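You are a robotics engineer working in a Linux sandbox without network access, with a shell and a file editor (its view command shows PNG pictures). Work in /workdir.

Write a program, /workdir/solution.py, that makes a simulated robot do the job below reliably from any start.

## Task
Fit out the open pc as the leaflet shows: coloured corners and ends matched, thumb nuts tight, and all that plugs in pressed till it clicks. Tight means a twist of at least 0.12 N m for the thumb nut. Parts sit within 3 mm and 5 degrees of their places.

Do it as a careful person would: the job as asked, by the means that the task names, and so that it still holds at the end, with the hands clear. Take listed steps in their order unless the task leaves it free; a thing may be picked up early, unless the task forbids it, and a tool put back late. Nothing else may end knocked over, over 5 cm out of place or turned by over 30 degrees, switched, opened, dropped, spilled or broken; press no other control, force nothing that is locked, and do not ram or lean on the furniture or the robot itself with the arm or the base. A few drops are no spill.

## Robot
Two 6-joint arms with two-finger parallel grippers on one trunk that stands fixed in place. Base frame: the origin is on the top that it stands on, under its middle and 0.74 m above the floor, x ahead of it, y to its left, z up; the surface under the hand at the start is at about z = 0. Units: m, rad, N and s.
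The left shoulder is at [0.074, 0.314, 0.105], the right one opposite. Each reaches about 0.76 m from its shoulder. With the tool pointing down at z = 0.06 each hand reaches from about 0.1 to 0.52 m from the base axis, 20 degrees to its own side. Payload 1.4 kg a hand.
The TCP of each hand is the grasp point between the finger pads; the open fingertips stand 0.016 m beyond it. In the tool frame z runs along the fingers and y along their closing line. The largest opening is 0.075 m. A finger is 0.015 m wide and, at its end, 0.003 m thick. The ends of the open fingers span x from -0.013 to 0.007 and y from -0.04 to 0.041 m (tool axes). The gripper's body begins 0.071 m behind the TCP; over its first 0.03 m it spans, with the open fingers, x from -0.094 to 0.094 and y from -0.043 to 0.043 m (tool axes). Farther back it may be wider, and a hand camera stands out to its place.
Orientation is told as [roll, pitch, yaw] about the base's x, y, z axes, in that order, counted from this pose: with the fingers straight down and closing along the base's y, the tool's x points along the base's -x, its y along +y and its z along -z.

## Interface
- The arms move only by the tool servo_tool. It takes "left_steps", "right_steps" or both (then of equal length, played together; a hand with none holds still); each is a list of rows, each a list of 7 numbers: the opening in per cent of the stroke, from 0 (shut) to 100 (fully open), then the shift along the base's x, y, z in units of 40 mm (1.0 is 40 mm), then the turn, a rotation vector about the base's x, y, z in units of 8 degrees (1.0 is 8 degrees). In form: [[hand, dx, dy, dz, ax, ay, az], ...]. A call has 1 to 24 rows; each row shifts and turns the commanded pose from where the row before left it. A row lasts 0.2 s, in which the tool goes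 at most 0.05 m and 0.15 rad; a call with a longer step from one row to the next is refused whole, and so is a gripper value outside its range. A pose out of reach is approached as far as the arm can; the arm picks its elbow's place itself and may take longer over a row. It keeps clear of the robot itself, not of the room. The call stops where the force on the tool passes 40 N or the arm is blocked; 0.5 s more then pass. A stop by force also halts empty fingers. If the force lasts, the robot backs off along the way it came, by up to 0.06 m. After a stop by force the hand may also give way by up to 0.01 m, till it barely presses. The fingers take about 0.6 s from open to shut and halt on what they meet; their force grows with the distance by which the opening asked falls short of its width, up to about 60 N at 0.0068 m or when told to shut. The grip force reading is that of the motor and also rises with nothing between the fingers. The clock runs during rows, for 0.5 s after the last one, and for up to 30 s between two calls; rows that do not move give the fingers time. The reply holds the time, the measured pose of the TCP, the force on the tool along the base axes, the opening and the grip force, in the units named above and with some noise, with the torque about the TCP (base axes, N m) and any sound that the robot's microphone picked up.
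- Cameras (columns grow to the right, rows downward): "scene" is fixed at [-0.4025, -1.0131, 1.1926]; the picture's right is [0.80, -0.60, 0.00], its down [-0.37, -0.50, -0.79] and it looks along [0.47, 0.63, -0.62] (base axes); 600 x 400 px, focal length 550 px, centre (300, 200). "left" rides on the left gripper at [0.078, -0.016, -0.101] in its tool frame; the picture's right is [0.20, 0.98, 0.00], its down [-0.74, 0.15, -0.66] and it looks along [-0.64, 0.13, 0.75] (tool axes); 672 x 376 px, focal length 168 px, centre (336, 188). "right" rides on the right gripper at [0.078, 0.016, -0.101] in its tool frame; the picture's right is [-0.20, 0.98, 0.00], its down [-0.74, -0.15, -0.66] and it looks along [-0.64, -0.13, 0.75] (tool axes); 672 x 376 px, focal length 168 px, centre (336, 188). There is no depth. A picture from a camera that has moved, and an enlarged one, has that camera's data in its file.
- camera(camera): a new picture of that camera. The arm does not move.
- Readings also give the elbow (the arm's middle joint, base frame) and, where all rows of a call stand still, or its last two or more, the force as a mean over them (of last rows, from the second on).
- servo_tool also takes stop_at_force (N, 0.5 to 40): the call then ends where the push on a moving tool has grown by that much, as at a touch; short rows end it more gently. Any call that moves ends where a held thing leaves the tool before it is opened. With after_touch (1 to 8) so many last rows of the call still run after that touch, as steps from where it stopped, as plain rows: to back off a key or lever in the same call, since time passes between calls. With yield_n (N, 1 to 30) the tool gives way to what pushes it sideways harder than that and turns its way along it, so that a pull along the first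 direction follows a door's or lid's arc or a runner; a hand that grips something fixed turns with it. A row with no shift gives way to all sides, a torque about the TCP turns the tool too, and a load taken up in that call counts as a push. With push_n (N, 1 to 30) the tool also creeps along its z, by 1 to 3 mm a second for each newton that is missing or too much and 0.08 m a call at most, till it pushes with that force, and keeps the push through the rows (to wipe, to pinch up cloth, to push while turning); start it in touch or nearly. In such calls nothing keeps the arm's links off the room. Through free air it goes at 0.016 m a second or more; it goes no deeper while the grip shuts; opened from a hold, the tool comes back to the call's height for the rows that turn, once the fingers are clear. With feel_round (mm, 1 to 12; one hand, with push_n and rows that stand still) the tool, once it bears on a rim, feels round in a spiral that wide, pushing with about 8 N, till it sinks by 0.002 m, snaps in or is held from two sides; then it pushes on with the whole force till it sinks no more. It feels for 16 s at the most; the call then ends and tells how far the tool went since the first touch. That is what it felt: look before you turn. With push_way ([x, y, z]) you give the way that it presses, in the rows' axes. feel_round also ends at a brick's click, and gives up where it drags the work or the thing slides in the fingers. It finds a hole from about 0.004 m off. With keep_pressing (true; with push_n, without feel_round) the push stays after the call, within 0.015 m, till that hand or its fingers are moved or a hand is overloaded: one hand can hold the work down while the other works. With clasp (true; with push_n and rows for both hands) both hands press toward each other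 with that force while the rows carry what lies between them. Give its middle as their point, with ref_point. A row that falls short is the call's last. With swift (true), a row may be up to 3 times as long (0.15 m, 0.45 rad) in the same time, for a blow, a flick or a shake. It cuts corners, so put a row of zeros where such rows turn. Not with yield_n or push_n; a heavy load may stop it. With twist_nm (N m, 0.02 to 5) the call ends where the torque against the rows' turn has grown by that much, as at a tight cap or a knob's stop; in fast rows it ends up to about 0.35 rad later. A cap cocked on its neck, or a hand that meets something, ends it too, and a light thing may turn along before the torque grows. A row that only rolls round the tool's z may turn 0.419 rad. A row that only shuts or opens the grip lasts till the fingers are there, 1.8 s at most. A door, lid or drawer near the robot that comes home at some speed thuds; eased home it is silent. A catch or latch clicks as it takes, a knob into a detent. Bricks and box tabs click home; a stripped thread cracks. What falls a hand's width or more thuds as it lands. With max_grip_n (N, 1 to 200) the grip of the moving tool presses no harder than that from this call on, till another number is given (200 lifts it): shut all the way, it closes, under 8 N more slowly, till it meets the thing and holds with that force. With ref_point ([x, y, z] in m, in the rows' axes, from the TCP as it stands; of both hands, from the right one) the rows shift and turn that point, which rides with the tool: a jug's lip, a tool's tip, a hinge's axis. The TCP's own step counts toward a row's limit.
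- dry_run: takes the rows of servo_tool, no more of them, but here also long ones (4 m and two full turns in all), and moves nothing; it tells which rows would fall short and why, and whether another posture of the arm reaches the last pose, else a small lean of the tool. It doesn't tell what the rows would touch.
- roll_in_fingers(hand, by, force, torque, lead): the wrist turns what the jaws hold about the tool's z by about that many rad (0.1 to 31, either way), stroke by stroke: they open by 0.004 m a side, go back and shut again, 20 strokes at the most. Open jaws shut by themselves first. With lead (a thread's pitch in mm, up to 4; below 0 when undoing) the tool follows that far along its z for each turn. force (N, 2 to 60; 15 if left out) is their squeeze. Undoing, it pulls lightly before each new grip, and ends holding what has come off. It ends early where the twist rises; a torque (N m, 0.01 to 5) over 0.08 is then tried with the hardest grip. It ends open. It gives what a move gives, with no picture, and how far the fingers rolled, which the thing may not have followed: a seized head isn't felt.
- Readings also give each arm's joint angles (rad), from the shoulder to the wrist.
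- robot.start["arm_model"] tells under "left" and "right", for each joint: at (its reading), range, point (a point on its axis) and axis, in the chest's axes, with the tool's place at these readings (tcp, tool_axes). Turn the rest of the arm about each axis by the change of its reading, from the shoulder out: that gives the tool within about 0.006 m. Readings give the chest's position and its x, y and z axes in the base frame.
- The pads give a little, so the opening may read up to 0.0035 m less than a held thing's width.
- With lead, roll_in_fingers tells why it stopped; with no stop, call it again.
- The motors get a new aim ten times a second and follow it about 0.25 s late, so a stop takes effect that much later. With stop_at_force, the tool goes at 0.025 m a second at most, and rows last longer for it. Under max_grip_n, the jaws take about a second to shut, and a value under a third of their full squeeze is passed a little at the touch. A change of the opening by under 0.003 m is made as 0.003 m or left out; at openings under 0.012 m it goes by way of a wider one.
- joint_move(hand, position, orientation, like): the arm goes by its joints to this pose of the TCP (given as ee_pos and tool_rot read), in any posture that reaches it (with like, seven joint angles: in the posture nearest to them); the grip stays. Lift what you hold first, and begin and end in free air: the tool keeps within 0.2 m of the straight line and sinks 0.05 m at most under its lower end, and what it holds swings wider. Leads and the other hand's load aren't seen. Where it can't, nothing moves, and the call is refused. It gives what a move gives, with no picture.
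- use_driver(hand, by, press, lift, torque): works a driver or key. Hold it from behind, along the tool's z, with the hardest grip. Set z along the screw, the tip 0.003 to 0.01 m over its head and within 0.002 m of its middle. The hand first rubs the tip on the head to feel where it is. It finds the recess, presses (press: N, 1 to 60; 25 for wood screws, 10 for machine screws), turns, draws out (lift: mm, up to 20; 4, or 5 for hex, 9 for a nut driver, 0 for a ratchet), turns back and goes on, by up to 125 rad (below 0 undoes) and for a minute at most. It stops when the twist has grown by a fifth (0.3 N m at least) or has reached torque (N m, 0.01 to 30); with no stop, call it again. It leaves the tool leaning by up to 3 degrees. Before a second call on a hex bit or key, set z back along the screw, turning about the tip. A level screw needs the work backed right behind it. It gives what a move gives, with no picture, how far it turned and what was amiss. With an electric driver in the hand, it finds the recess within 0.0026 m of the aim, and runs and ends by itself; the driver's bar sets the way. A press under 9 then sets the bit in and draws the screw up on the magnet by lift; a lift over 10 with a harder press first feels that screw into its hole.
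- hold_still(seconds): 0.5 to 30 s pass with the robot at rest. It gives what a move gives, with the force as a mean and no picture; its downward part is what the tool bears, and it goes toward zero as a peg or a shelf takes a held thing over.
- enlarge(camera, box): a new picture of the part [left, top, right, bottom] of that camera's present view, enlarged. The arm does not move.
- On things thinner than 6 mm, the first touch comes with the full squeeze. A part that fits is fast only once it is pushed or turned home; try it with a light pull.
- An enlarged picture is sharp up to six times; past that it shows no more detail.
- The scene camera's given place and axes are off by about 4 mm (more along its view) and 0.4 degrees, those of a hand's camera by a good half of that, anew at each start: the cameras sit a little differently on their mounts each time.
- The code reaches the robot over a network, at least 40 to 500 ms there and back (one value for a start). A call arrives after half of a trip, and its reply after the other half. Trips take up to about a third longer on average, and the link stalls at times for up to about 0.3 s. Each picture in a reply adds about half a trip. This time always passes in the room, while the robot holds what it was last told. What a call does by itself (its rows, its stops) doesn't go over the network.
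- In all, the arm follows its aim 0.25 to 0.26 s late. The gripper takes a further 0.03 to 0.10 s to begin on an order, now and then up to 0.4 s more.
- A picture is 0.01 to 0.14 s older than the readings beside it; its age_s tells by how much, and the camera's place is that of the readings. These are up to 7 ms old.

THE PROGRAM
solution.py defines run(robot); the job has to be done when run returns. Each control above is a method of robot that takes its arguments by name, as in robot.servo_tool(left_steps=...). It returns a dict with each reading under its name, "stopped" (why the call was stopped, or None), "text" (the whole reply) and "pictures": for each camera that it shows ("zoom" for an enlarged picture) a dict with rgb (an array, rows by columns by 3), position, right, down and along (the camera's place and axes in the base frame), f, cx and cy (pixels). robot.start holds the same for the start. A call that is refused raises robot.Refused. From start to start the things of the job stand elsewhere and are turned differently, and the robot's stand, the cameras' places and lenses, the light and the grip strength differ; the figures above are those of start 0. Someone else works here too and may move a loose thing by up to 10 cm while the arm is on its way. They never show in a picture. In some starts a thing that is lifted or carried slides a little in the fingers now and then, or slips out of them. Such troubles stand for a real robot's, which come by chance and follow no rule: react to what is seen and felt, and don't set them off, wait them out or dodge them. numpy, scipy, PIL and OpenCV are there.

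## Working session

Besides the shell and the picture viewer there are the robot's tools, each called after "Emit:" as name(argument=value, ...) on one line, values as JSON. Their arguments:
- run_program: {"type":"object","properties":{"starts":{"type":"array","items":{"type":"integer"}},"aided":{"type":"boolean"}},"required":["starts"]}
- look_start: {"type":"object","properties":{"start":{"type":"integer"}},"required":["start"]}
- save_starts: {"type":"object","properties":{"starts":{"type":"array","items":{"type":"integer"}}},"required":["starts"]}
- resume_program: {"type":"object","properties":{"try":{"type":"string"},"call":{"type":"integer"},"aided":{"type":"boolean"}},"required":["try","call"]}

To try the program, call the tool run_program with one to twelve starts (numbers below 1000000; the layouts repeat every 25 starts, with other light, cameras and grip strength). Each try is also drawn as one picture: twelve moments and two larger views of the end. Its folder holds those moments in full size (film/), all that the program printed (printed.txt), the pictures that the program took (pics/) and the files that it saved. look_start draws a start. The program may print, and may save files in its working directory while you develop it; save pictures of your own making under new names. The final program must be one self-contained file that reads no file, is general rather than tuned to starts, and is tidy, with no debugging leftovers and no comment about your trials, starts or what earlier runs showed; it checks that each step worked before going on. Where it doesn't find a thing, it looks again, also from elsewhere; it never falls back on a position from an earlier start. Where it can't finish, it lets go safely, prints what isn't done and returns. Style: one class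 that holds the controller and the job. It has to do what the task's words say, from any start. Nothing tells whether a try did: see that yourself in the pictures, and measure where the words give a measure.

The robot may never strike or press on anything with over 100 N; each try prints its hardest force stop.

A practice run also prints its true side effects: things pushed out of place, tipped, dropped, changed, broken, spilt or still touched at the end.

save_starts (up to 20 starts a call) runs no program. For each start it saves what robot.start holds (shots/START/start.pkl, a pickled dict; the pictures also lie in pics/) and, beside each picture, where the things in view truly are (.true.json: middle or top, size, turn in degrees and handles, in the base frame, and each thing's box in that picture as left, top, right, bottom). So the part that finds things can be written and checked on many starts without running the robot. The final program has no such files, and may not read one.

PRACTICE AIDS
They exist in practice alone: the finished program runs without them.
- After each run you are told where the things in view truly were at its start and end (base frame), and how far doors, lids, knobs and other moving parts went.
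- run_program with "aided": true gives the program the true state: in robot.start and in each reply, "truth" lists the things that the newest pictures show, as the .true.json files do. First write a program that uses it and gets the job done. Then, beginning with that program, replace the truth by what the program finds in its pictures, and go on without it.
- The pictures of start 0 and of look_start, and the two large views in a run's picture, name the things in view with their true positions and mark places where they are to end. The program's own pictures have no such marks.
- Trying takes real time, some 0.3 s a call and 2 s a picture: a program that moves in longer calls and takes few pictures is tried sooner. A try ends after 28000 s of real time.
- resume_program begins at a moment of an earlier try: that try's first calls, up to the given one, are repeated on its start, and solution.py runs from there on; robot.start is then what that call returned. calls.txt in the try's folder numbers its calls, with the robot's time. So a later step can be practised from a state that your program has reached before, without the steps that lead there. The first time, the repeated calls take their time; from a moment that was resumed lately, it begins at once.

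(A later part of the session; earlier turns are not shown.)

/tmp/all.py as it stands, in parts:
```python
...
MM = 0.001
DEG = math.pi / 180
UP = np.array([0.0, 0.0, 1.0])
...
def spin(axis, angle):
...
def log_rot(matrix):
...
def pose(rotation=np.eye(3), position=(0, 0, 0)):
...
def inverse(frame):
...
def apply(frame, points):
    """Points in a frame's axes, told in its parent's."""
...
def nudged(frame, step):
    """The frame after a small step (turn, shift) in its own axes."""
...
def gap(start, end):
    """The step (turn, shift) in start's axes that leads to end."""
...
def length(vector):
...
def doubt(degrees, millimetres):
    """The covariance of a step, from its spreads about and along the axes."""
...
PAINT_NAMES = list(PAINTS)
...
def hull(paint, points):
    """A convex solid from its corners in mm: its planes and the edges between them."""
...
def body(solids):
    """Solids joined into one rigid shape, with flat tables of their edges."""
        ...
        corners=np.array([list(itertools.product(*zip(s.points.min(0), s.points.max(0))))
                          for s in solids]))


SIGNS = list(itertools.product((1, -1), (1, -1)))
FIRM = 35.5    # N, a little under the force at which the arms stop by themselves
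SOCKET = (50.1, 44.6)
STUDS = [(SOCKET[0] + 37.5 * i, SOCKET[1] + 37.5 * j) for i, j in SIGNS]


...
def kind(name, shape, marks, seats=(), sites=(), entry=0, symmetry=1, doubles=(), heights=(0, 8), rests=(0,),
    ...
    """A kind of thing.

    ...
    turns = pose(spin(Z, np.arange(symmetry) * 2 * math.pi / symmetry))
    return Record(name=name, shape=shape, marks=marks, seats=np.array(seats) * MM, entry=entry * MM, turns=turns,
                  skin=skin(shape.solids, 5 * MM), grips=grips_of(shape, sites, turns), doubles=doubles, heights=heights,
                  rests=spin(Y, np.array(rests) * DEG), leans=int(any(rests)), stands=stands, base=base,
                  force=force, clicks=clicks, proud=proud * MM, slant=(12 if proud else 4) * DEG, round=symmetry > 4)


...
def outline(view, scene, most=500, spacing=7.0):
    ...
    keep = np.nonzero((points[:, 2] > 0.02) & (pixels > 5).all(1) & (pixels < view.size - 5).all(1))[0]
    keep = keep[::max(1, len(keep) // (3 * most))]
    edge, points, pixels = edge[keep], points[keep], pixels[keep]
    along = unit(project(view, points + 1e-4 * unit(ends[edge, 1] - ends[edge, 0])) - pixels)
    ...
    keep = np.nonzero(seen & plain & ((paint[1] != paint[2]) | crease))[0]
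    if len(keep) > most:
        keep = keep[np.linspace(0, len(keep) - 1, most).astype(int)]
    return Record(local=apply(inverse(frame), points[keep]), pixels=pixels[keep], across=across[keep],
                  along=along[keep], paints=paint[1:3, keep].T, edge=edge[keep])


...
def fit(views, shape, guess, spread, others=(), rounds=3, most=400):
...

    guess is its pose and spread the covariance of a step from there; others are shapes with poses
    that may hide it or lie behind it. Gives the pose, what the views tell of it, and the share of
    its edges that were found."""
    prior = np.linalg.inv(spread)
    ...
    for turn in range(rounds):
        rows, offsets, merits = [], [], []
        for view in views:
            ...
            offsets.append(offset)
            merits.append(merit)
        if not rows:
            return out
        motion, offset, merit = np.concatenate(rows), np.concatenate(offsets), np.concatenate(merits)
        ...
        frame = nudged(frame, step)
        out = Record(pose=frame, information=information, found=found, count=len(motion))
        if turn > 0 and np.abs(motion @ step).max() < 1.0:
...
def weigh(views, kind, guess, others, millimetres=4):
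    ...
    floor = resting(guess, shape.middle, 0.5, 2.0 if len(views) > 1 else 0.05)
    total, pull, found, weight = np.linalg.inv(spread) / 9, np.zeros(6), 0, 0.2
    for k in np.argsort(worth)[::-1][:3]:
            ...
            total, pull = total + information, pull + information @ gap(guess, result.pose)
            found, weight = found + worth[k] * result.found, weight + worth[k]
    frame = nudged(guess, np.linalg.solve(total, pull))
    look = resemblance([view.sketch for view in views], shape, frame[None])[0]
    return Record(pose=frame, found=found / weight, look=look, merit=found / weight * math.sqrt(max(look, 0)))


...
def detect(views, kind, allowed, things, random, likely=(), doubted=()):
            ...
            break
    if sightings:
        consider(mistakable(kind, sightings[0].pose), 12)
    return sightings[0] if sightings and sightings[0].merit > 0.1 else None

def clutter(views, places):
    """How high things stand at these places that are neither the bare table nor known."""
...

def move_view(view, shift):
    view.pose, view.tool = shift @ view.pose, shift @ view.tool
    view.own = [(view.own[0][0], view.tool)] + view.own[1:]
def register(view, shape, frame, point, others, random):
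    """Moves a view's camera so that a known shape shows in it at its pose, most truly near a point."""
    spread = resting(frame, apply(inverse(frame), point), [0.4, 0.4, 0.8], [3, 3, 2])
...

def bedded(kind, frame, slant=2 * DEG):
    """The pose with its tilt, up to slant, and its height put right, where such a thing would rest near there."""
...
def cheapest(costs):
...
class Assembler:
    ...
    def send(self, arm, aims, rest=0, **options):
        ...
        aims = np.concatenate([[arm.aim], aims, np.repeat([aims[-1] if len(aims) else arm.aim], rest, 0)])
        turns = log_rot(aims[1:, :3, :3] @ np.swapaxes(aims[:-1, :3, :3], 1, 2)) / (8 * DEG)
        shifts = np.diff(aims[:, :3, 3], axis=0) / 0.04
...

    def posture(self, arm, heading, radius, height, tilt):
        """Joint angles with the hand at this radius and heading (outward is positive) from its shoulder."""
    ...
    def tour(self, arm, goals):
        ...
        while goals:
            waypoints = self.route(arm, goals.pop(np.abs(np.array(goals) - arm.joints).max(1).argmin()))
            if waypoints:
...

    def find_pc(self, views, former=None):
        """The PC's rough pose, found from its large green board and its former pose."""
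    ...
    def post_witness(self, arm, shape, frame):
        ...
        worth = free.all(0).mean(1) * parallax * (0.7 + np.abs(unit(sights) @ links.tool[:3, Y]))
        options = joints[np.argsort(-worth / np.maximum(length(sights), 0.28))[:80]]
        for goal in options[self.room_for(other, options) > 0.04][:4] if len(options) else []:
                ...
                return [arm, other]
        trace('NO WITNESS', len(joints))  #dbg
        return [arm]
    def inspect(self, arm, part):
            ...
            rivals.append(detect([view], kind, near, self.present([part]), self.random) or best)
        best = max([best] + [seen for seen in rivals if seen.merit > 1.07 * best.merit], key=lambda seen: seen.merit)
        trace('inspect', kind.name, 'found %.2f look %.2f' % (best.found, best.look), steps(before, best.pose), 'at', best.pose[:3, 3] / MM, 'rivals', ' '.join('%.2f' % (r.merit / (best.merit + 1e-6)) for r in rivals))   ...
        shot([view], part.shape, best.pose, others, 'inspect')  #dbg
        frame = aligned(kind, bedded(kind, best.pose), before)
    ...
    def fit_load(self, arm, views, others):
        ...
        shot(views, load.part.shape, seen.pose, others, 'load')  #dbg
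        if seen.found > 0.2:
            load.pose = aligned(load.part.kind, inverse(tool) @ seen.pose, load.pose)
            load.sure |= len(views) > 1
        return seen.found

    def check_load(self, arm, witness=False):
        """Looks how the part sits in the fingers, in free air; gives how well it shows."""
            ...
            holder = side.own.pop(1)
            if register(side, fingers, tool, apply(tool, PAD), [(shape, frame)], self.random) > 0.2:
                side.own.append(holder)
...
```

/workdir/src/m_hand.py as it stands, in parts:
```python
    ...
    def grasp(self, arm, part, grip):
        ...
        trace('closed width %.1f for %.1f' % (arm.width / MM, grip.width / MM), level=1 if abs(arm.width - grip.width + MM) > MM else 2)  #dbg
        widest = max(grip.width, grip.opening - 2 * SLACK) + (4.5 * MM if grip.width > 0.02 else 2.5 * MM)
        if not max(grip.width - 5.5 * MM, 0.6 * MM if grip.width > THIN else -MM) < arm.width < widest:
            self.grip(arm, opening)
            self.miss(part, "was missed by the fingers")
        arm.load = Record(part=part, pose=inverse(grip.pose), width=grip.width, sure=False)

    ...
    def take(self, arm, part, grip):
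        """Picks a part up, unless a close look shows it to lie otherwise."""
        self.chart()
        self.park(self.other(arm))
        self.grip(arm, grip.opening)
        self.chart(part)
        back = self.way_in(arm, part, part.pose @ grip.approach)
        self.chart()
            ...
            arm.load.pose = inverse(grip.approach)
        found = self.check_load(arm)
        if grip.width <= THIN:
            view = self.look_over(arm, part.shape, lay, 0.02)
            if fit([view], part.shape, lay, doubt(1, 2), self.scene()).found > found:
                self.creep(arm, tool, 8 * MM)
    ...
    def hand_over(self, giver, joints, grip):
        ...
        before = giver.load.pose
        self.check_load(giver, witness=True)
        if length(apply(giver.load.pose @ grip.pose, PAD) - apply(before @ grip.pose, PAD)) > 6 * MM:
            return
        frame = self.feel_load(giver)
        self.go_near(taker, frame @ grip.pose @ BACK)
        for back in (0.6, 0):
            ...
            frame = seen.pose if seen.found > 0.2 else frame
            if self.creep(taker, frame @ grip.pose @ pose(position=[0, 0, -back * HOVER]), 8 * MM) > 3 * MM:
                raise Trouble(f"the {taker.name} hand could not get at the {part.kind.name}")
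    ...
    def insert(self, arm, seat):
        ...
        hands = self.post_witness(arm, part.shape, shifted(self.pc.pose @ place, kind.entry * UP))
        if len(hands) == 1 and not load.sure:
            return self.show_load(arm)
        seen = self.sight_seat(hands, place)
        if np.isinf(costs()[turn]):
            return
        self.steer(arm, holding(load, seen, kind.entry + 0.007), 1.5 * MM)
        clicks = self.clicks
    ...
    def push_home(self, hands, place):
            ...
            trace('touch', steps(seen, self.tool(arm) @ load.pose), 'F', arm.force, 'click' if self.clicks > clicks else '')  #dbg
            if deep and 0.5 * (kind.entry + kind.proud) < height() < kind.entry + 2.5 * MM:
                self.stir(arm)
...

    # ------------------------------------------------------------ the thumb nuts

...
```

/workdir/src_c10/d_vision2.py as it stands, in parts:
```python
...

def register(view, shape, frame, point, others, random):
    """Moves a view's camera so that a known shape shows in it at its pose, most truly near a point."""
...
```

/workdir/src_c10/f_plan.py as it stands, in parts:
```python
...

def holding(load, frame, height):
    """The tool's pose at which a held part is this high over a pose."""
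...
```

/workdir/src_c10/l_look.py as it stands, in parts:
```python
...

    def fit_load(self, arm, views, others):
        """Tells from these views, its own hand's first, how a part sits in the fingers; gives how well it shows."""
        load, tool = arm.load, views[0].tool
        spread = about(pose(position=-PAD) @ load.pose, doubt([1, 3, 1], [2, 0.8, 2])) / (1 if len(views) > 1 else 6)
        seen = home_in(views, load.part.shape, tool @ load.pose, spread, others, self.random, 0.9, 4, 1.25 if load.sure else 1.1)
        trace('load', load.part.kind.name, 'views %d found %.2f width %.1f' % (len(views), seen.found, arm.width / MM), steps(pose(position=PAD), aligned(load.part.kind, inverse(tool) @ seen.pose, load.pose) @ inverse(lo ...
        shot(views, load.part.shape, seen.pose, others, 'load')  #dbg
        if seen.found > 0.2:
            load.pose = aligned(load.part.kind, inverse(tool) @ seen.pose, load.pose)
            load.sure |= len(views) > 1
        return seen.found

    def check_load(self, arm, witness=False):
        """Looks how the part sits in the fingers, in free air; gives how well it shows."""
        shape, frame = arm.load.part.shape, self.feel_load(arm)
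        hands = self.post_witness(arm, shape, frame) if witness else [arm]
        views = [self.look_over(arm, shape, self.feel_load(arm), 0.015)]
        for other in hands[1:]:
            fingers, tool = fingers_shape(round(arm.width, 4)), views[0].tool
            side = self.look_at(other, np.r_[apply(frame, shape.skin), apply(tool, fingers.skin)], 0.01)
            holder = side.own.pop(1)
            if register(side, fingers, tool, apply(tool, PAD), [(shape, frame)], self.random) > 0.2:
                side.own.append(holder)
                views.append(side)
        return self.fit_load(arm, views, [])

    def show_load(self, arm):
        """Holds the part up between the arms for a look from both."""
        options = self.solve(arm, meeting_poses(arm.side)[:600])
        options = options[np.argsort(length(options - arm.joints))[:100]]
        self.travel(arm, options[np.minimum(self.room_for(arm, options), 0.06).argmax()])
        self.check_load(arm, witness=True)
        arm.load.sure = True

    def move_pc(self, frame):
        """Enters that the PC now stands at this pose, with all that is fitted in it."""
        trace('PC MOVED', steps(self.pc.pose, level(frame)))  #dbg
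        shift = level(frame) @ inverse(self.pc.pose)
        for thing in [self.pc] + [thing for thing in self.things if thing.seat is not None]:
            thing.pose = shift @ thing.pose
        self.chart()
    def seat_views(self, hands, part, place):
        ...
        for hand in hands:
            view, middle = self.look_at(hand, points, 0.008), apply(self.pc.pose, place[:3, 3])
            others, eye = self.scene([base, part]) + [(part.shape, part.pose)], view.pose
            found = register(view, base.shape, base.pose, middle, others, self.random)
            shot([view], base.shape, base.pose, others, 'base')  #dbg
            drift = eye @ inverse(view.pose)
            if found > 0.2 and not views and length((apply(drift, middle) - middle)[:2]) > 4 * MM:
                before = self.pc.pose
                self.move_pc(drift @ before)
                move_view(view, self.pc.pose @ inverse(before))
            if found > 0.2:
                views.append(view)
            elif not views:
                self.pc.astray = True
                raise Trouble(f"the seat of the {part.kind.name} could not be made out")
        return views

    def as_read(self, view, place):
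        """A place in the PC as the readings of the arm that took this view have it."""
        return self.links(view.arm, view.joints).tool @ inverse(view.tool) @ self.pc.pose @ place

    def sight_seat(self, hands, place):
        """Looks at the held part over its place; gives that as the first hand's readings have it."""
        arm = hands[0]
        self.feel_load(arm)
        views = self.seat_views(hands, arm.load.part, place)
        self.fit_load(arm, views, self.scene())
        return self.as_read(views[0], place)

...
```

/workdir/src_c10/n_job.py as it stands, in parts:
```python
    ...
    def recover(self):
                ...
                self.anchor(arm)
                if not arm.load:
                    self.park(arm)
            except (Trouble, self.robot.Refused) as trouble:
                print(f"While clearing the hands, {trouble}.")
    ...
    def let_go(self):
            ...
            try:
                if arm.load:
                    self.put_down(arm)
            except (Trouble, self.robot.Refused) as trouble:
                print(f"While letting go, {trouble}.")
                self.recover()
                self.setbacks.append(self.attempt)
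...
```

```bash
cd /workdir; cat > /tmp/e1.py <<'EOF'
exec(open('/workdir/dev/ed.py').read())
# joined
sub('b_solids.py','''                          for s in solids]))
''','''                          for s in solids]))


def joined(shape, extras):
    """A shape with others fixed to it, which come with their poses in its axes."""
    return body(shape.solids + [hull(PAINT_NAMES[solid.paint], apply(frame, solid.points) / MM)
                                for extra, frame in extras for solid in extra.solids])
''')
# counts
sub('d_vision.py','''    keep = keep[::max(1, len(keep) // (3 * most))]
''','''    stride = max(1, len(keep) // (3 * most))
    keep = keep[::stride]
''')
sub('d_vision.py','''    if len(keep) > most:
        keep = keep[np.linspace(0, len(keep) - 1, most).astype(int)]
''','''    count = stride * len(keep)
    if len(keep) > most:
        keep = keep[np.linspace(0, len(keep) - 1, most).astype(int)]
''')
sub('d_vision.py','paints=paint[1:3, keep].T, edge=edge[keep])','paints=paint[1:3, keep].T, edge=edge[keep], count=count)')
sub('d_vision.py','''Gives the pose, what the views tell of it, and the share of
    its edges that were found."""''','''Gives the pose, what the views tell of it, the count of
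    points on its edges that show, and the share of these that were found."""''')
sub('d_vision.py','rows, offsets, merits = [], [], []','rows, offsets, merits, count = [], [], [], 0')
sub('d_vision.py','''            merits.append(merit)
''','''            merits.append(merit)
            count += marks.count
''')
sub('d_vision.py','found=found, count=len(motion))','found=found, count=count)')
sub('d_vision2.py','total, pull, found, weight = np.linalg.inv(spread) / 9, np.zeros(6), 0, 0.2','total, pull, found, count, weight = np.linalg.inv(spread) / 9, np.zeros(6), 0, 0, 0.2')
sub('d_vision2.py','found, weight = found + worth[k] * result.found, weight + worth[k]','found, count, weight = found + worth[k] * result.found, count + worth[k] * result.count, weight + worth[k]')
sub('d_vision2.py','''    return Record(pose=frame, found=found / weight, look=look, merit=found / weight * math.sqrt(max(look, 0)))
''','''    return Record(pose=frame, found=found / weight, count=count / weight, merit=found / weight * math.sqrt(max(look, 0)))


def credit(kind, seen):
    """What counts for one of several poses of the same thing: its fit, the edges it explains, and a usual way up."""
    usual = (kind.usual[:, Z] @ seen.pose[Z, :3]).max() > 0.9
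    return seen.merit * seen.count ** 0.35 * (1.15 if usual else 1)
''')
between('d_vision2.py','''    if sightings:
        consider(mistakable''','def clutter','''    if not sightings:
        return None
    consider(mistakable(kind, sightings[0].pose), 12)
    middles = apply(np.array([seen.pose for seen in sightings]), kind.shape.middle)
    rivals = itertools.compress(sightings, length(middles - middles[0]) < 0.015)
    return max(rivals, key=lambda seen: credit(kind, seen)) if sightings[0].merit > 0.1 else None


''')
sub('c_models.py','''    return Record(name=name, shape=shape, marks=marks,''','''    usual = spin(Y, np.array(rests) * DEG)
    return Record(name=name, shape=shape, marks=marks,''')
sub('c_models.py','rests=spin(Y, np.array(rests) * DEG), leans','rests=usual, usual=usual, leans')
sub('l_look.py','''        best = max([best] + [seen for seen in rivals if seen.merit > 1.07 * best.merit], key=lambda seen: seen.merit)
        trace('inspect', kind.name, 'found %.2f look %.2f' % (best.found, best.look), steps(before, best.pose), 'at', best.pose[:3, 3] / MM, 'rivals', ' '.join('%.2f' % (r.merit / (best.merit + 1e-6)) for r in rivals))  #dbg
''','''        best = max([best] + rivals, key=lambda seen: credit(kind, seen) * (1.07 if seen is best else 1))
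        trace('inspect', kind.name, 'found %.2f merit %.2f' % (best.found, best.merit), steps(before, best.pose), 'at', best.pose[:3, 3] / MM, 'rivals', ' '.join('%.2f' % (credit(kind, r) / (credit(kind, best) + 1e-6)) for r in rivals))  #dbg
''')
# send subdivides
sub('g_robot.py','''        turns = log_rot(aims[1:, :3, :3] @''','''        moves = gap(aims[:-1], aims[1:])
        counts = np.int32(np.maximum(length(moves[:, :3]) / 0.149, length(moves[:, 3:]) / 0.049)) + 1
        aims = np.concatenate([aims[:1]] + [nudged(aim, np.outer(np.arange(1, count + 1) / count, move))
                                            for aim, move, count in zip(aims, moves, counts)])
        turns = log_rot(aims[1:, :3, :3] @''')
# visit
sub('g_robot.py','''    def posture(self''','''    def visit(self, arm, goal, rest):
        """Goes to these joint angles if there is a clear way within the arm's reach; tells whether it got there."""
        waypoints = self.route(arm, goal)
        if waypoints is None:
            return False
        reply = self.send(arm, self.paced(arm, waypoints), rest)
        if reply["stopped"]:
            self.unhindered(arm, reply)
        return not reply["halt"]

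    def posture(self''')
between('h_calib.py','''            waypoints = self.route(arm, goals.pop''','    def find_pc','''            if self.visit(arm, goals.pop(np.abs(np.array(goals) - arm.joints).max(1).argmin()), 2):
                yield

''')
between('l_look.py','''        options = joints[np.argsort(-worth''','''        trace('NO WITNESS''','''        worth /= np.maximum(length(sights), 0.28)
        best = np.argsort(-worth)[:200]
        room = self.room_for(other, joints[best]) if len(best) else worth
        costs = np.where(room > 0.04, -worth[best] * np.minimum(room + 0.05, 0.12), np.inf)
        if any(self.visit(other, goal, 3) for goal in joints[best[cheapest(costs)[:4]]]):
            return [arm, other]
''')
# register only moves on success
between('d_vision2.py','''    move_view(view, shift)
    return seen.found''','def bedded','''    if seen.found > 0.2:
        move_view(view, shift)
    return seen.found > 0.2


''')
sub('d_vision2.py','''most truly near a point."""''','''most truly near a point; tells whether it could."""''')
sub('l_look.py','[(shape, frame)], self.random) > 0.2:','[(shape, frame)], self.random):')
EOF
python3 /tmp/e1.py; grep -l "could not be made out" runs/042_*/log.txt; grep -n -B3 "could not be made out" runs/042_*/log.txt | cut -c1-150 | head -30; grep -n "\.look\b" src/*.py dev/all.py
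```

```text
runs/042_start20/log.txt
runs/042_start35/log.txt
runs/042_start20/log.txt-599-[1752] load power supply views 1 found 0.58 width 49.8 [ 0.1  0.1 -0.1 -0.6  0.3 -1.4]
runs/042_start20/log.txt-600-[1752] plan power supply holds [1] ends [0.6 1.1] cost 2.3 right insert
runs/042_start20/log.txt-601-[1759]    register right found 0.16 [-0.2  0.8 -2.4] [ -8.4 -16.3  -0.4]
runs/042_start20/log.txt:602:Trying again: the seat of the power supply could not be made out.
--
runs/042_start20/log.txt-605-[1776] PC MOVED [ 0.   0.   0.2  3.1 -0.   0. ]
runs/042_start20/log.txt-606-[1776] plan power supply holds [1] ends [0.7 2.5] cost 5.2 right insert
runs/042_start20/log.txt-607-[1783]    register right found 0.16 [-0.3 -0.2 -1.1] [ 1.4  2.2 -3.7]
runs/042_start20/log.txt:608:Trying again: the seat of the power supply could not be made out.
--
runs/042_start35/log.txt-509-[1486] load power supply views 1 found 0.62 width 49.8 [-0.9 -0.1 -2.  -2.2  0.9 -5.7]
runs/042_start35/log.txt-510-[1486] plan power supply holds [1] ends [0.5 1.3] cost 1.5 right insert
runs/042_start35/log.txt-511-[1492]    register right found 0.18 [-0.1  0.1  0.7] [-1.1  2.6  0.1]
runs/042_start35/log.txt:512:Trying again: the seat of the power supply could not be made out.
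--
runs/042_start35/log.txt-515-[1509] PC MOVED [ 0.   0.   0.3 -0.5  2.9  0. ]
runs/042_start35/log.txt-516-[1509] plan power supply holds [1] ends [0.5 3.4] cost 4.3 right insert
runs/042_start35/log.txt-517-[1517]    register right found 0.19 [-1.1  0.4 -2.6] [ -3.3 -14.2  -4.2]
runs/042_start35/log.txt:518:Trying again: the seat of the power supply could not be made out.
```

```bash
cd /workdir; cat > /tmp/t1.py <<'EOF'
exec(open('/workdir/dev/all.py').read())
ims=[]
for run,ns in (('042_start20',(1759,1783)),('042_start35',(1492,1517))):
    for n in ns:
        for d in shots(run,n,n,'base'):
            V,others=unshot(run,d); a=CUR[0]; v=V[0]; F=d['frame']
            seated=[(s,f) for (s,f) in others[:-1] if (np.abs((inverse(F)@f)[:2,3])<[.11,.143]).all()]
            rest=[o for o in others if not any(o is s or o[1] is s[1] for s in seated)]
            t=time.time(); C=joined(a.pc.shape,[(s,inverse(F)@f) for s,f in seated]); t=time.time()-t
            point=apply(F,[.0573,-.10065,.006])
            # undo the registration that was made
            v.pose=a.links(v.arm,v.joints).tool@v.arm.mount; v.tool=a.links(v.arm,v.joints).tool; v.own[0]=(v.own[0][0],v.tool)
            print(run,n,len(seated),'%.2f s'%t); t=time.time()
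            register(v,C,F,point,rest,a.random); print('   %.2f s'%(time.time()-t))
            ims.append(draw(v,[(C,F)]+v.own+rest)[::-1,::-1])
grid(ims,2)
EOF
python3 /tmp/t1.py
```

```text
042_start20 1759 15 0.07 s
[115]    register right found 0.33 [-0.1  0.1 -0.1] [ 1.1  0.5 -1.7]
   0.06 s
042_start20 1783 15 0.07 s
[115]    register right found 0.29 [-0.1  0.1  0.2] [ 4.1  1.2 -1.5]
   0.57 s
042_start35 1492 15 0.07 s
[118]    register right found 0.27 [-0.2 -0.2 -0. ] [-0.2  1.8 -0.8]
   0.40 s
042_start35 1517 15 0.07 s
[118]    register right found 0.30 [-0.3 -0.1  0.2] [ 0.1  4.3 -1.1]
   0.13 s
```

View /tmp/b.png

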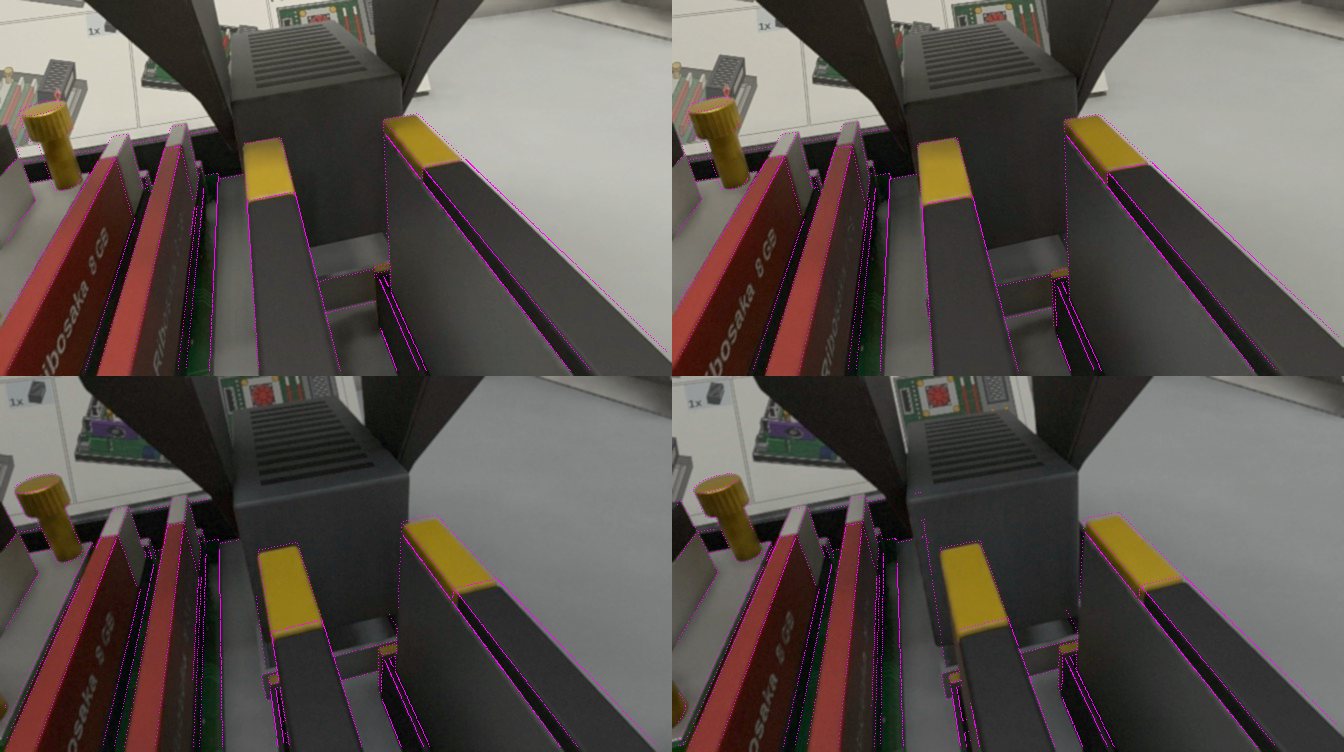

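```bash
cd /workdir; cat > /tmp/t2.py <<'EOF'
exec(open('/workdir/dev/all.py').read())
LEVEL=0
import collections
R=collections.defaultdict(list)
run=sys.argv[1]
for d in shots(run,name='base'):
    if d['shape']!='pc': continue
    V,others=unshot(run,d); a=CUR[0]; v=V[0]; F=d['frame']; name=d['others'][-1][0]
    ins=[(np.abs((inverse(F)@f)[:2,3])<[.11,.143]).all() for s,f in others[:-1]]+[False]
    seated=[o for o,i in zip(others,ins) if i]; rest=[o for o,i in zip(others,ins) if not i]
    if not seated: continue
    C=joined(a.pc.shape,[(s,inverse(F)@f) for s,f in seated]); point=others[-1][1][:3,3]*[1,1,0]+[0,0,.02]
    spread = resting(F, apply(inverse(F), point), [0.4, 0.4, 0.8], [3, 3, 2])
    p=fit([v],a.pc.shape,F,spread,others,5); c=fit([v],C,F,spread,rest,5)
    q=apply(inverse(F),point)
    R[name].append([p.found,c.found,*((apply(c.pose,q)-apply(p.pose,q))*1e3)])
np.set_printoptions(precision=2)
for k,r in R.items():
    r=np.array(r); print(k[:12].ljust(12),len(r),'found pc',r[:,0].min().round(2),r[:,0].mean().round(2),'comp',r[:,1].min().round(2),r[:,1].mean().round(2),'diff mean',r[:,2:].mean(0),'max',np.abs(r[:,2:]).max(0))
EOF
(python3 /tmp/t2.py 042_start21 > /tmp/o1 &  python3 /tmp/t2.py 042_start35 > /tmp/o2; wait); cat /tmp/o1 /tmp/o2
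```

```text
large heat s 6 found pc 0.39 0.45 comp 0.36 0.44 diff mean [ 0.03 -0.09 -0.05] max [0.12 0.33 0.15]
thumb nut    35 found pc 0.29 0.46 comp 0.35 0.49 diff mean [-0.11  0.13  0.19] max [0.73 0.66 0.72]
small heat s 6 found pc 0.39 0.46 comp 0.39 0.44 diff mean [-0.12  0.13  0.17] max [0.29 0.31 0.35]
case fan     6 found pc 0.39 0.46 comp 0.37 0.43 diff mean [ 0.07  0.   -0.21] max [0.12 0.16 0.33]
memory modul 34 found pc 0.39 0.46 comp 0.39 0.43 diff mean [-0.18  0.07  0.21] max [0.46 0.41 0.48]
network card 8 found pc 0.29 0.39 comp 0.31 0.39 diff mean [-0.42  0.28  0.36] max [1.37 0.53 1.24]
graphics car 6 found pc 0.3 0.43 comp 0.36 0.4 diff mean [-0.02  0.08  0.12] max [0.22 0.14 0.31]
disk drive   8 found pc 0.39 0.42 comp 0.35 0.39 diff mean [-0.1   0.09  0.34] max [0.23 0.36 0.72]
power supply 6 found pc 0.3 0.52 comp 0.29 0.4 diff mean [-0.27  0.25  0.71] max [0.44 0.47 1.34]
large heat s 6 found pc 0.38 0.44 comp 0.35 0.44 diff mean [-0.    0.    0.01] max [0.03 0.04 0.07]
thumb nut    36 found pc 0.31 0.42 comp 0.39 0.49 diff mean [ 0.    0.05 -0.03] max [1.   1.08 1.79]
small heat s 6 found pc 0.4 0.45 comp 0.41 0.45 diff mean [-0.13  0.09 -0.09] max [0.29 0.28 0.22]
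case fan     6 found pc 0.53 0.56 comp 0.49 0.52 diff mean [ 0.07  0.76 -0.38] max [0.5  1.96 1.36]
memory modul 12 found pc 0.47 0.55 comp 0.44 0.52 diff mean [-0.05  0.02  0.11] max [0.17 0.2  0.3 ]
network card 8 found pc 0.41 0.48 comp 0.42 0.46 diff mean [-0.37 -0.28  0.23] max [0.98 0.88 0.72]
graphics car 10 found pc 0.44 0.49 comp 0.32 0.46 diff mean [-0.3  -0.19  0.4 ] max [0.65 0.6  0.97]
disk drive   8 found pc 0.42 0.44 comp 0.39 0.42 diff mean [-0.01  0.27 -0.01] max [0.09 1.8  1.13]
power supply 10 found pc 0.13 0.48 comp 0.11 0.42 diff mean [-0.43 -0.04  0.89] max [1.46 2.22 1.55]
```

```bash
cd /workdir; cat > /tmp/e2.py <<'EOF'
exec(open('/workdir/dev/ed.py').read())
sub('d_vision2.py','def register(view, shape, frame, point, others, random):','def register(view, shape, frame, point, others, random, least=0.2):')
sub('d_vision2.py','''    if seen.found > 0.2:
        move_view(view, shift)
    return seen.found > 0.2''','''    if seen.found > least:
        move_view(view, shift)
    return seen.found > least''')
between('l_look.py','''            view, middle = self.look_at(hand, points, 0.008)''','''    def as_read''','''            view, middle = self.look_at(hand, points, 0.008), apply(self.pc.pose, place[:3, 3])
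            eye = view.pose
            if not self.lay_onto(view, base, part, middle):
                if views:
                    break
                self.pc.astray = True
                raise Trouble(f"the seat of the {part.kind.name} could not be made out")
            drift, before = eye @ inverse(view.pose), self.pc.pose
            if not views and length((apply(drift, middle) - middle)[:2]) > 4 * MM:
                self.move_pc(drift @ before)
                move_view(view, self.pc.pose @ inverse(before))
            views.append(view)
        return views

    def lay_onto(self, view, base, part, point):
        """Lays a view onto a base, or where too little of that shows onto the PC with all in it; tells whether it could."""
        others = self.scene([base, part]) + [(part.shape, part.pose)]
        laid = register(view, base.shape, base.pose, point, others, self.random, 0.27)
        shot([view], base.shape, base.pose, others, 'base')  #dbg
        if laid:
            return True
        fitted = [thing for thing in self.things if thing.seat is not None and thing is not part]
        whole = joined(self.pc.shape, [(thing.shape, inverse(self.pc.pose) @ thing.pose) for thing in fitted])
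        others = self.scene([self.pc, part, *fitted]) + [(part.shape, part.pose)]
        return register(view, whole, self.pc.pose, point, others, self.random)

''')
between('l_look.py','''    def fit_load(self''','''    def move_pc''','''    def fit_load(self, arm, views, others):
        """Tells from these views, its own hand's first, how a part sits in the fingers; only two views show a great change."""
        load, tool = arm.load, views[0].tool
        shape, guess, spread = load.part.shape, tool @ load.pose, slack_of(load.pose)
        seen = fit(views, shape, guess, spread / 6, others, 5)
        if len(views) > 1:
            wide = home_in(views, shape, guess, spread, others, self.random, 0.9, 4, 1.25 if load.sure else 1.1)
            if wide.found > CLEAR:
                seen, load.sure = wide, True
        trace('load', load.part.kind.name, 'views %d found %.2f width %.1f' % (len(views), seen.found, arm.width / MM), steps(pose(position=PAD), aligned(load.part.kind, inverse(tool) @ seen.pose, load.pose) @ inverse(load.pose) @ pose(position=PAD)))  #dbg
        shot(views, shape, seen.pose, others, 'load')  #dbg
        load.found = seen.found
        if seen.found > 0.2:
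            load.pose = aligned(load.part.kind, inverse(tool) @ seen.pose, load.pose)

    def load_views(self, arm):
        """Pictures of the held part in free air from its own hand and, if there is a place for that, the other."""
        shape, frame = arm.load.part.shape, self.feel_load(arm)
        hands = self.post_witness(arm, shape, frame)
        views = [self.look_over(arm, shape, self.feel_load(arm), 0.015)]
        for other in hands[1:]:
            fingers, tool = fingers_shape(round(arm.width, 4)), views[0].tool
            side = self.look_at(other, np.r_[apply(frame, shape.skin), apply(tool, fingers.skin)], 0.01)
            holder = side.own.pop(1)
            if register(side, fingers, tool, apply(tool, PAD), [(shape, frame)], self.random):
                side.own.append(holder)
                views.append(side)
        return views

    def check_load(self, arm):
        """Looks how the part sits in the fingers, in free air, and from the side too if it shows badly."""
        self.fit_load(arm, [self.look_over(arm, arm.load.part.shape, self.feel_load(arm), 0.015)], self.scene())
        if arm.load.found < 0.25 and arm.load.width > THIN:
            arm.load.sure = False
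            self.fit_load(arm, self.load_views(arm), self.scene())

    def show_load(self, arm):
        """Holds the part up between the arms and weighs the ways in which it may sit; puts it down if none fits."""
        load, kind = arm.load, arm.load.part.kind
        options = self.solve(arm, meeting_poses(arm.side)[:600])
        options = options[np.argsort(length(options - arm.joints))[:100]]
        self.park(self.other(arm))
        self.travel(arm, options[np.minimum(self.room_for(arm, options), 0.06).argmax()])
        views = self.load_views(arm)
        self.fit_load(arm, views, [])
        swings = pose(position=PAD) @ pose(spin(Y, np.array([25, -25, 50, -50, 75, -75]) * DEG)) @ pose(position=-PAD)
        flips = [frame for frame in mistakable(kind, load.pose) if length(gap(load.pose, aligned(kind, frame, load.pose))[:3]) > 1]
        starts, tool = [load.pose, *(swings @ load.pose), *flips], views[0].tool
        fits = [fit(views, kind.shape, tool @ start, slack_of(start) * 2, [], 5) for start in starts]
        credits = np.array([seen.found * seen.count ** 0.35 for seen in fits])
        credits[:1 + len(swings)] *= 0.93 if load.refused and kind.leans > 1 else 1.1
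        credits[0] *= 1.05
        best = fits[credits.argmax()]
        trace('shown', kind.name, 'refused' * load.refused, 'found %.2f' % best.found, 'choice', credits.argmax(), ' '.join('%.2f' % c for c in credits / (credits.max() + 1e-9)))  #dbg
        shot(views, kind.shape, best.pose, [], 'shown')  #dbg
        if best.found > 0.2:
            load.pose = aligned(kind, inverse(tool) @ best.pose, load.pose)
        load.sure, load.refused = True, False
        if best.found < 0.2:
            self.put_down(arm)
            self.lose(load.part, "could not be made out in the fingers")

''')
sub('f_plan.py','''THIN =''','''CLEAR = 0.27    # the share of its edges that are found where a thing shows clearly
THIN =''')
sub('f_plan.py','''def holding(''','''def slack_of(frame):
    """The covariance of a step of a part that was gripped to have this pose in the tool's axes."""
    return about(pose(position=-PAD) @ frame, doubt([1, 3, 1], [2, 0.8, 2]))


def holding(''')
sub('m_hand.py','width=grip.width, sure=False)','width=grip.width, sure=False, refused=False, found=0)')
sub('m_hand.py','''        found = self.check_load(arm)
''','''        self.check_load(arm)
''')
sub('m_hand.py','self.scene()).found > found:','self.scene()).found > arm.load.found:')
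sub('m_hand.py','''        widest = max(grip.width, grip.opening - 2 * SLACK) + (4.5 * MM if grip.width > 0.02 else 2.5 * MM)
''','''        widest = max(grip.width, grip.opening - 2 * SLACK) + (4.5 * MM if grip.width > 0.02 else 2.5 * MM)
        if self.other(arm).load:
            widest = grip.width + 1.5 * MM
''')
sub('m_hand.py','''        self.check_load(giver, witness=True)
''','''        self.fit_load(giver, self.load_views(giver), [])
''')
between('m_hand.py','''        self.go_near(taker, frame @ grip.pose @ BACK)''','''            if self.creep(taker''','''        offer = joined(part.shape, [(fingers_shape(round(giver.width, 4)), inverse(giver.load.pose))])
        points = np.r_[part.shape.skin, apply(inverse(giver.load.pose), [[0, 0, -0.02], [0, 0, TIP]])]
        self.go_near(taker, frame @ grip.pose @ BACK)
        for back in (0.6, 0):
            self.feel_load(giver)
            view = self.look_at(taker, apply(frame, points), 0.02)
            del view.own[1]
            spread = about(pose(position=-part.shape.middle), doubt(0.6, 3 if back else 1.5))
            seen = home_in([view], offer, frame, spread, [], self.random, 0.3)
            trace('offer found %.2f' % seen.found, steps(frame, seen.pose))  #dbg
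            shot([view], offer, seen.pose, [], 'offer')  #dbg
            frame = seen.pose if seen.found > 0.2 else frame
''')
sub('m_hand.py','''        if len(hands) == 1 and not load.sure:
            return self.show_load(arm)
        seen = self.sight_seat(hands, place)
''','''        seen = self.sight_seat(hands, place)
        if not load.sure:
            return self.show_load(arm)
''')
sub('m_hand.py','''        self.chart()
        self.park(self.other(arm))
        costs = lambda''','''        self.chart()
        if load.refused:
            return self.show_load(arm)
        self.park(self.other(arm))
        costs = lambda''')
between('m_hand.py','''            if deep and 0.5''','''    # ------------------------------------------------------------ the thumb nuts''','''            if deep and not kind.round and 0.5 * kind.entry < height() < kind.entry + 2.5 * MM:
                self.stir(arm)
                self.creep(arm, holding(load, aim(), -3 * MM), 3 * MM)
                trace('stirred', steps(seen, self.tool(arm) @ load.pose), 'F', arm.force, 'click' if self.clicks > clicks else '')  #dbg
            if self.clicks > clicks:
                self.relax(arm)
                return seen
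            seen = self.sight_seat(hands, place)
            if load.found < 0.2 and not kind.clicks:
                raise Trouble(f"the {kind.name} has shifted in the fingers")
            rise, miss = height(), (aim() - self.tool(arm) @ load.pose)[:3, 3] * [1, 1, 0]
            aside = length((seen - self.tool(arm) @ load.pose)[:2, 3])
            trace('  seen', steps(seen, self.tool(arm) @ load.pose), 'height %.1f' % (rise / MM), 'peck', pecks[0] / MM)  #dbg
            on_aim = length(miss) < (0.8 + 0.25 * strays) * MM
            shallow = not deep and rise < kind.entry + 2.5 * MM and (kind.clicks or strays or len(pecks) < len(PECKS))
            entered = rise < 0.65 * kind.entry + 0.2 * kind.proud and aside < (2.5 if kind.round else 3.5) * MM
            if entered or (on_aim and shallow):
                self.press(arm, kind.force, 3 * miss / max(length(miss), 0.8 * MM), clicks)
                if self.clicks > clicks or not kind.clicks:
                    return seen
                on_aim = True
            else:
                self.relax(arm)
            pecks, strays = (pecks[1:], 0) if on_aim or strays > 2 else (pecks, strays + 1)
            self.withdraw(arm, (kind.entry + 4 * MM - min(rise, kind.entry)) * UP, 2)
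            if on_aim:
                seen = self.sight_seat(hands, place)
        load.refused = True
        raise Trouble(f"the {kind.name} does not go home")

''')
sub('n_job.py','''                if not arm.load:
                    self.park(arm)
''','''                if arm.load:
                    arm.load.sure = False
                else:
                    self.park(arm)
''')
EOF
python3 /tmp/e2.py; grep -h -A1 -E "^\[[0-9]+\] touch" runs/042_start2[0-4]/log.txt | head -0; for r in 20 21 22 23 24 27 30 32 35 36 43 44; do awk '/^==/{p=($0~/thumb/)} p&&/touch|  seen|seated|stirred/' runs/042_start$r/log.txt | sed 's/^\[[0-9]*\] //; s/ F .*//; s/thumb nut views//; s/peck.*//' | tr -s ' ' | head -${N:-0}; done; grep -n "PAD =\|TIP =\|SLACK =" src/*.py
```

```text
src/e_arm.py:14:TIP = 0.016    # from the TCP to the fingertips
src/e_arm.py:15:PAD = np.array([0.0, 0.0, 0.009])    # where the fingers bear on a part
src/e_arm.py:16:SLACK = 0.005    # between each open finger and a part
```

```bash
cd /workdir; cat > /tmp/e3.py <<'EOF'
exec(open('/workdir/dev/ed.py').read())
sub('m_hand.py','''            entered = rise < 0.65 * kind.entry + 0.2 * kind.proud and aside < (2.5 if kind.round else 3.5) * MM
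''','''            entered = (kind.proud - 3 * MM < rise < 0.65 * kind.entry + 0.2 * kind.proud
                       and aside < (2.5 if kind.round else 3.5) * MM)
''')
EOF
python3 /tmp/e3.py; cat runs/042_*/log.txt | python3 -c "
import sys,re,collections,numpy as np
R=collections.defaultdict(list); prev=''
for l in sys.stdin:
    m=re.search(r'load (.*) views (\d) found (\S+)',l)
    if m: R[m[1],m[2],prev].append(float(m[3])); prev=''
    if 'touch' in l: prev='T'
for k in sorted(R): print(k,len(R[k]),np.percentile(R[k],[0,10,50]).round(2))
"
```

```text
('case fan', '1', '') 13 [0.48 0.59 0.72]
('case fan', '2', '') 23 [0.5  0.53 0.56]
('case fan', '2', 'T') 1 [0.41 0.41 0.41]
('disk drive', '1', '') 21 [0.56 0.58 0.61]
('disk drive', '1', 'T') 10 [0.54 0.54 0.58]
('disk drive', '2', '') 56 [0.46 0.55 0.62]
('disk drive', '2', 'T') 3 [0.55 0.55 0.57]
('graphics card', '1', '') 31 [0.31 0.37 0.52]
('graphics card', '2', '') 50 [0.26 0.38 0.47]
('graphics card', '2', 'T') 11 [0.32 0.32 0.36]
('large heat sink', '1', '') 12 [0.3  0.4  0.57]
('large heat sink', '2', '') 24 [0.35 0.39 0.48]
('memory module', '1', '') 34 [0.24 0.31 0.48]
('memory module', '1', 'T') 12 [0.49 0.52 0.59]
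('memory module', '2', '') 95 [0.36 0.42 0.48]
('memory module', '2', 'T') 60 [0.35 0.4  0.45]
('network card', '1', '') 35 [0.23 0.28 0.48]
('network card', '1', 'T') 1 [0.28 0.28 0.28]
('network card', '2', '') 54 [0.13 0.15 0.3 ]
('network card', '2', 'T') 24 [0.1  0.12 0.2 ]
('power supply', '1', '') 4 [0.52 0.53 0.57]
('power supply', '1', 'T') 9 [0.58 0.61 0.68]
('power supply', '2', '') 19 [0.42 0.43 0.55]
('power supply', '2', 'T') 1 [0.52 0.52 0.52]
('processor', '1', '') 6 [0.51 0.56 0.64]
('processor', '1', 'T') 8 [0.41 0.53 0.66]
('processor', '2', '') 26 [0.34 0.38 0.46]
('processor', '2', 'T') 14 [0.3  0.37 0.4 ]
('red cooler fan', '1', '') 17 [0.61 0.66 0.72]
('red cooler fan', '1', 'T') 11 [0.57 0.62 0.74]
('red cooler fan', '2', '') 35 [0.53 0.57 0.63]
('red cooler fan', '2', 'T') 29 [0.5  0.56 0.62]
('small heat sink', '1', '') 41 [0.11 0.12 0.49]
('small heat sink', '1', 'T') 14 [0.1  0.11 0.11]
('small heat sink', '2', '') 25 [0.16 0.27 0.47]
('small heat sink', '2', 'T') 11 [0.31 0.33 0.4 ]
('thumb nut', '1', '') 42 [0.29 0.37 0.45]
('thumb nut', '1', 'T') 50 [0.26 0.4  0.5 ]
('thumb nut', '2', '') 139 [0.06 0.32 0.43]
('thumb nut', '2', 'T') 2 [0.36 0.37 0.39]
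```

```bash
cd /workdir; cat runs/042_*/log.txt | python3 -c "
import sys,re,collections,numpy as np
R=collections.defaultdict(list); prev=''
for l in sys.stdin:
    m=re.search(r'inspect (.*) found (\S+) look (\S+)',l)
    if m: R[m[1]].append(float(m[2])*max(float(m[3]),0)**.5)
for k in sorted(R): print(k,len(R[k]),np.percentile(R[k],[0,10,25,50]).round(2))
"; grep -h look_for runs/042_*/log.txt | sed 's/up \[.*\] merit/m/' | cut -c1-90 | tr -s ' ' | paste -sd';' | cut -c1-2500
```

```text
case fan 15 [0.34 0.34 0.38 0.4 ]
disk drive 24 [0.31 0.33 0.37 0.44]
graphics card 46 [0.14 0.21 0.24 0.34]
large heat sink 13 [0.35 0.39 0.43 0.44]
memory module 28 [0.31 0.33 0.36 0.4 ]
network card 24 [0.   0.23 0.33 0.38]
power supply 14 [0.01 0.44 0.48 0.51]
processor 16 [0.38 0.39 0.39 0.42]
red cooler fan 24 [0.13 0.45 0.5  0.53]
small heat sink 25 [0.28 0.29 0.32 0.36]
thumb nut 116 [0.   0.1  0.18 0.31]
[198] look_for large heat sink 4 [435.8 -42.8 0. ] m 0.44;[524] look_for thumb nut 4 [375.2 269.1 22.4] m 0.18;[544] look_for thumb nut 6 [372. 250.8 68.5] m 0.20;[565] look_for thumb nut 6 [372. 250.8 68.5] m 0.20;[604] look_for thumb nut 12 [376.2 268.5 14.3] m 0.22;[782] look_for thumb nut 4 nothing;[803] look_for thumb nut 6 [395.2 -23.8 5.4] m 0.53;[503] look_for thumb nut 4 [481. 93.8 33.2] m 0.21;[525] look_for thumb nut 6 [478.1 93.1 40. ] m 0.24;[553] look_for thumb nut 4 [478.9 91.9 38.3] m 0.24;[581] look_for thumb nut 4 [476.2 89.5 41.1] m 0.12;[603] look_for thumb nut 6 [482. 97.8 29.9] m 0.14;[624] look_for thumb nut 6 [ 464.6 -244.5 4.9] m 0.19;[663] look_for thumb nut 12 [ 464.6 -244.5 4.9] m 0.19;[701] look_for thumb nut 4 [122.3 76.1 5.4] m 0.51;[970] look_for thumb nut 4 nothing;[990] look_for thumb nut 6 nothing;[1010] look_for thumb nut 6 nothing;[1049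] look_for thumb nut 12 [ 463.3 -250.8 11.6] m 0.16;[1072] look_for thumb nut 4 nothing;[1094] look_for thumb nut 6 [ 369.3 -442.1 5.4] m 0.11;[1116] look_for thumb nut 6 [ 369.3 -442.1 5.4] m 0.11;[1154] look_for thumb nut 12 [ 458.9 -249.4 31.7] m 0.12;[1175] look_for thumb nut 4 nothing;[1195] look_for thumb nut 6 [ 334.4 -428.4 22.8] m 0.10;[1218] look_for thumb nut 6 [ 334.4 -428.4 22.8] m 0.10;[1258] look_for thumb nut 12 [457.8 62.2 42.9] m 0.11;[1284] look_for thumb nut 4 [470.3 62.5 16.3] m 0.17;[1303] look_for thumb nut 6 [470.3 62.5 16.3] m 0.17;[1324] look_for thumb nut 6 [ 464.2 -246.8 5.1] m 0.18;[1363] look_for thumb nut 12 [ 464.2 -246.8 5.1] m 0.18;[629] look_for thumb nut 6 [631. 73.2 5.4] m 0.35;[642] look_for thumb nut 4 [392.8 441.3 12. ] m 0.20;[661] look_for thumb nut 6 [392.8 441.3 12. ] m 0.20;[681] look_for thumb nut 6 [392.8 441.3 12. ] m 0.20;[720] look_for thumb nut 12 [392.8 441.3 12. ] m 0.20;[1603] look_for graphics card 4 [386. 424.5 29.8] m 0.34;[291] look_for thumb nut 4 [560. 142.8 25.4] m 0.17;[312] look_for thumb nut 6 [560. 142.8 25.4] m 0.17;[333] look_for thumb nut 6 [560. 142.8 25.4] m 0.17;[360] look_for thumb nut 4 [559. 142.4 25.4] m 0.21;[380] look_for thumb nut 6 [559. 142.4 25.4] m 0.21;[400] look_for thumb nut 6 [559. 142.4 25.4] m 0.21;[438] look_for thumb nut 12 [559.3 143.3 25.4] m 0.21;[583] look_for thumb nut 4 [558.1 144.4 25.4] m 0.16;[602] look_for thumb nut 6 [558.1 144.4 25.4] m 0.16;[624] look_for thumb nut 6 [559.7 140.8 25.4] m 0.17;[664] look_for thumb nut 12 [559.7 140.8 25.4] m 0.17;[723] look_for thumb nut 4 [485.7 89.1 41.
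```

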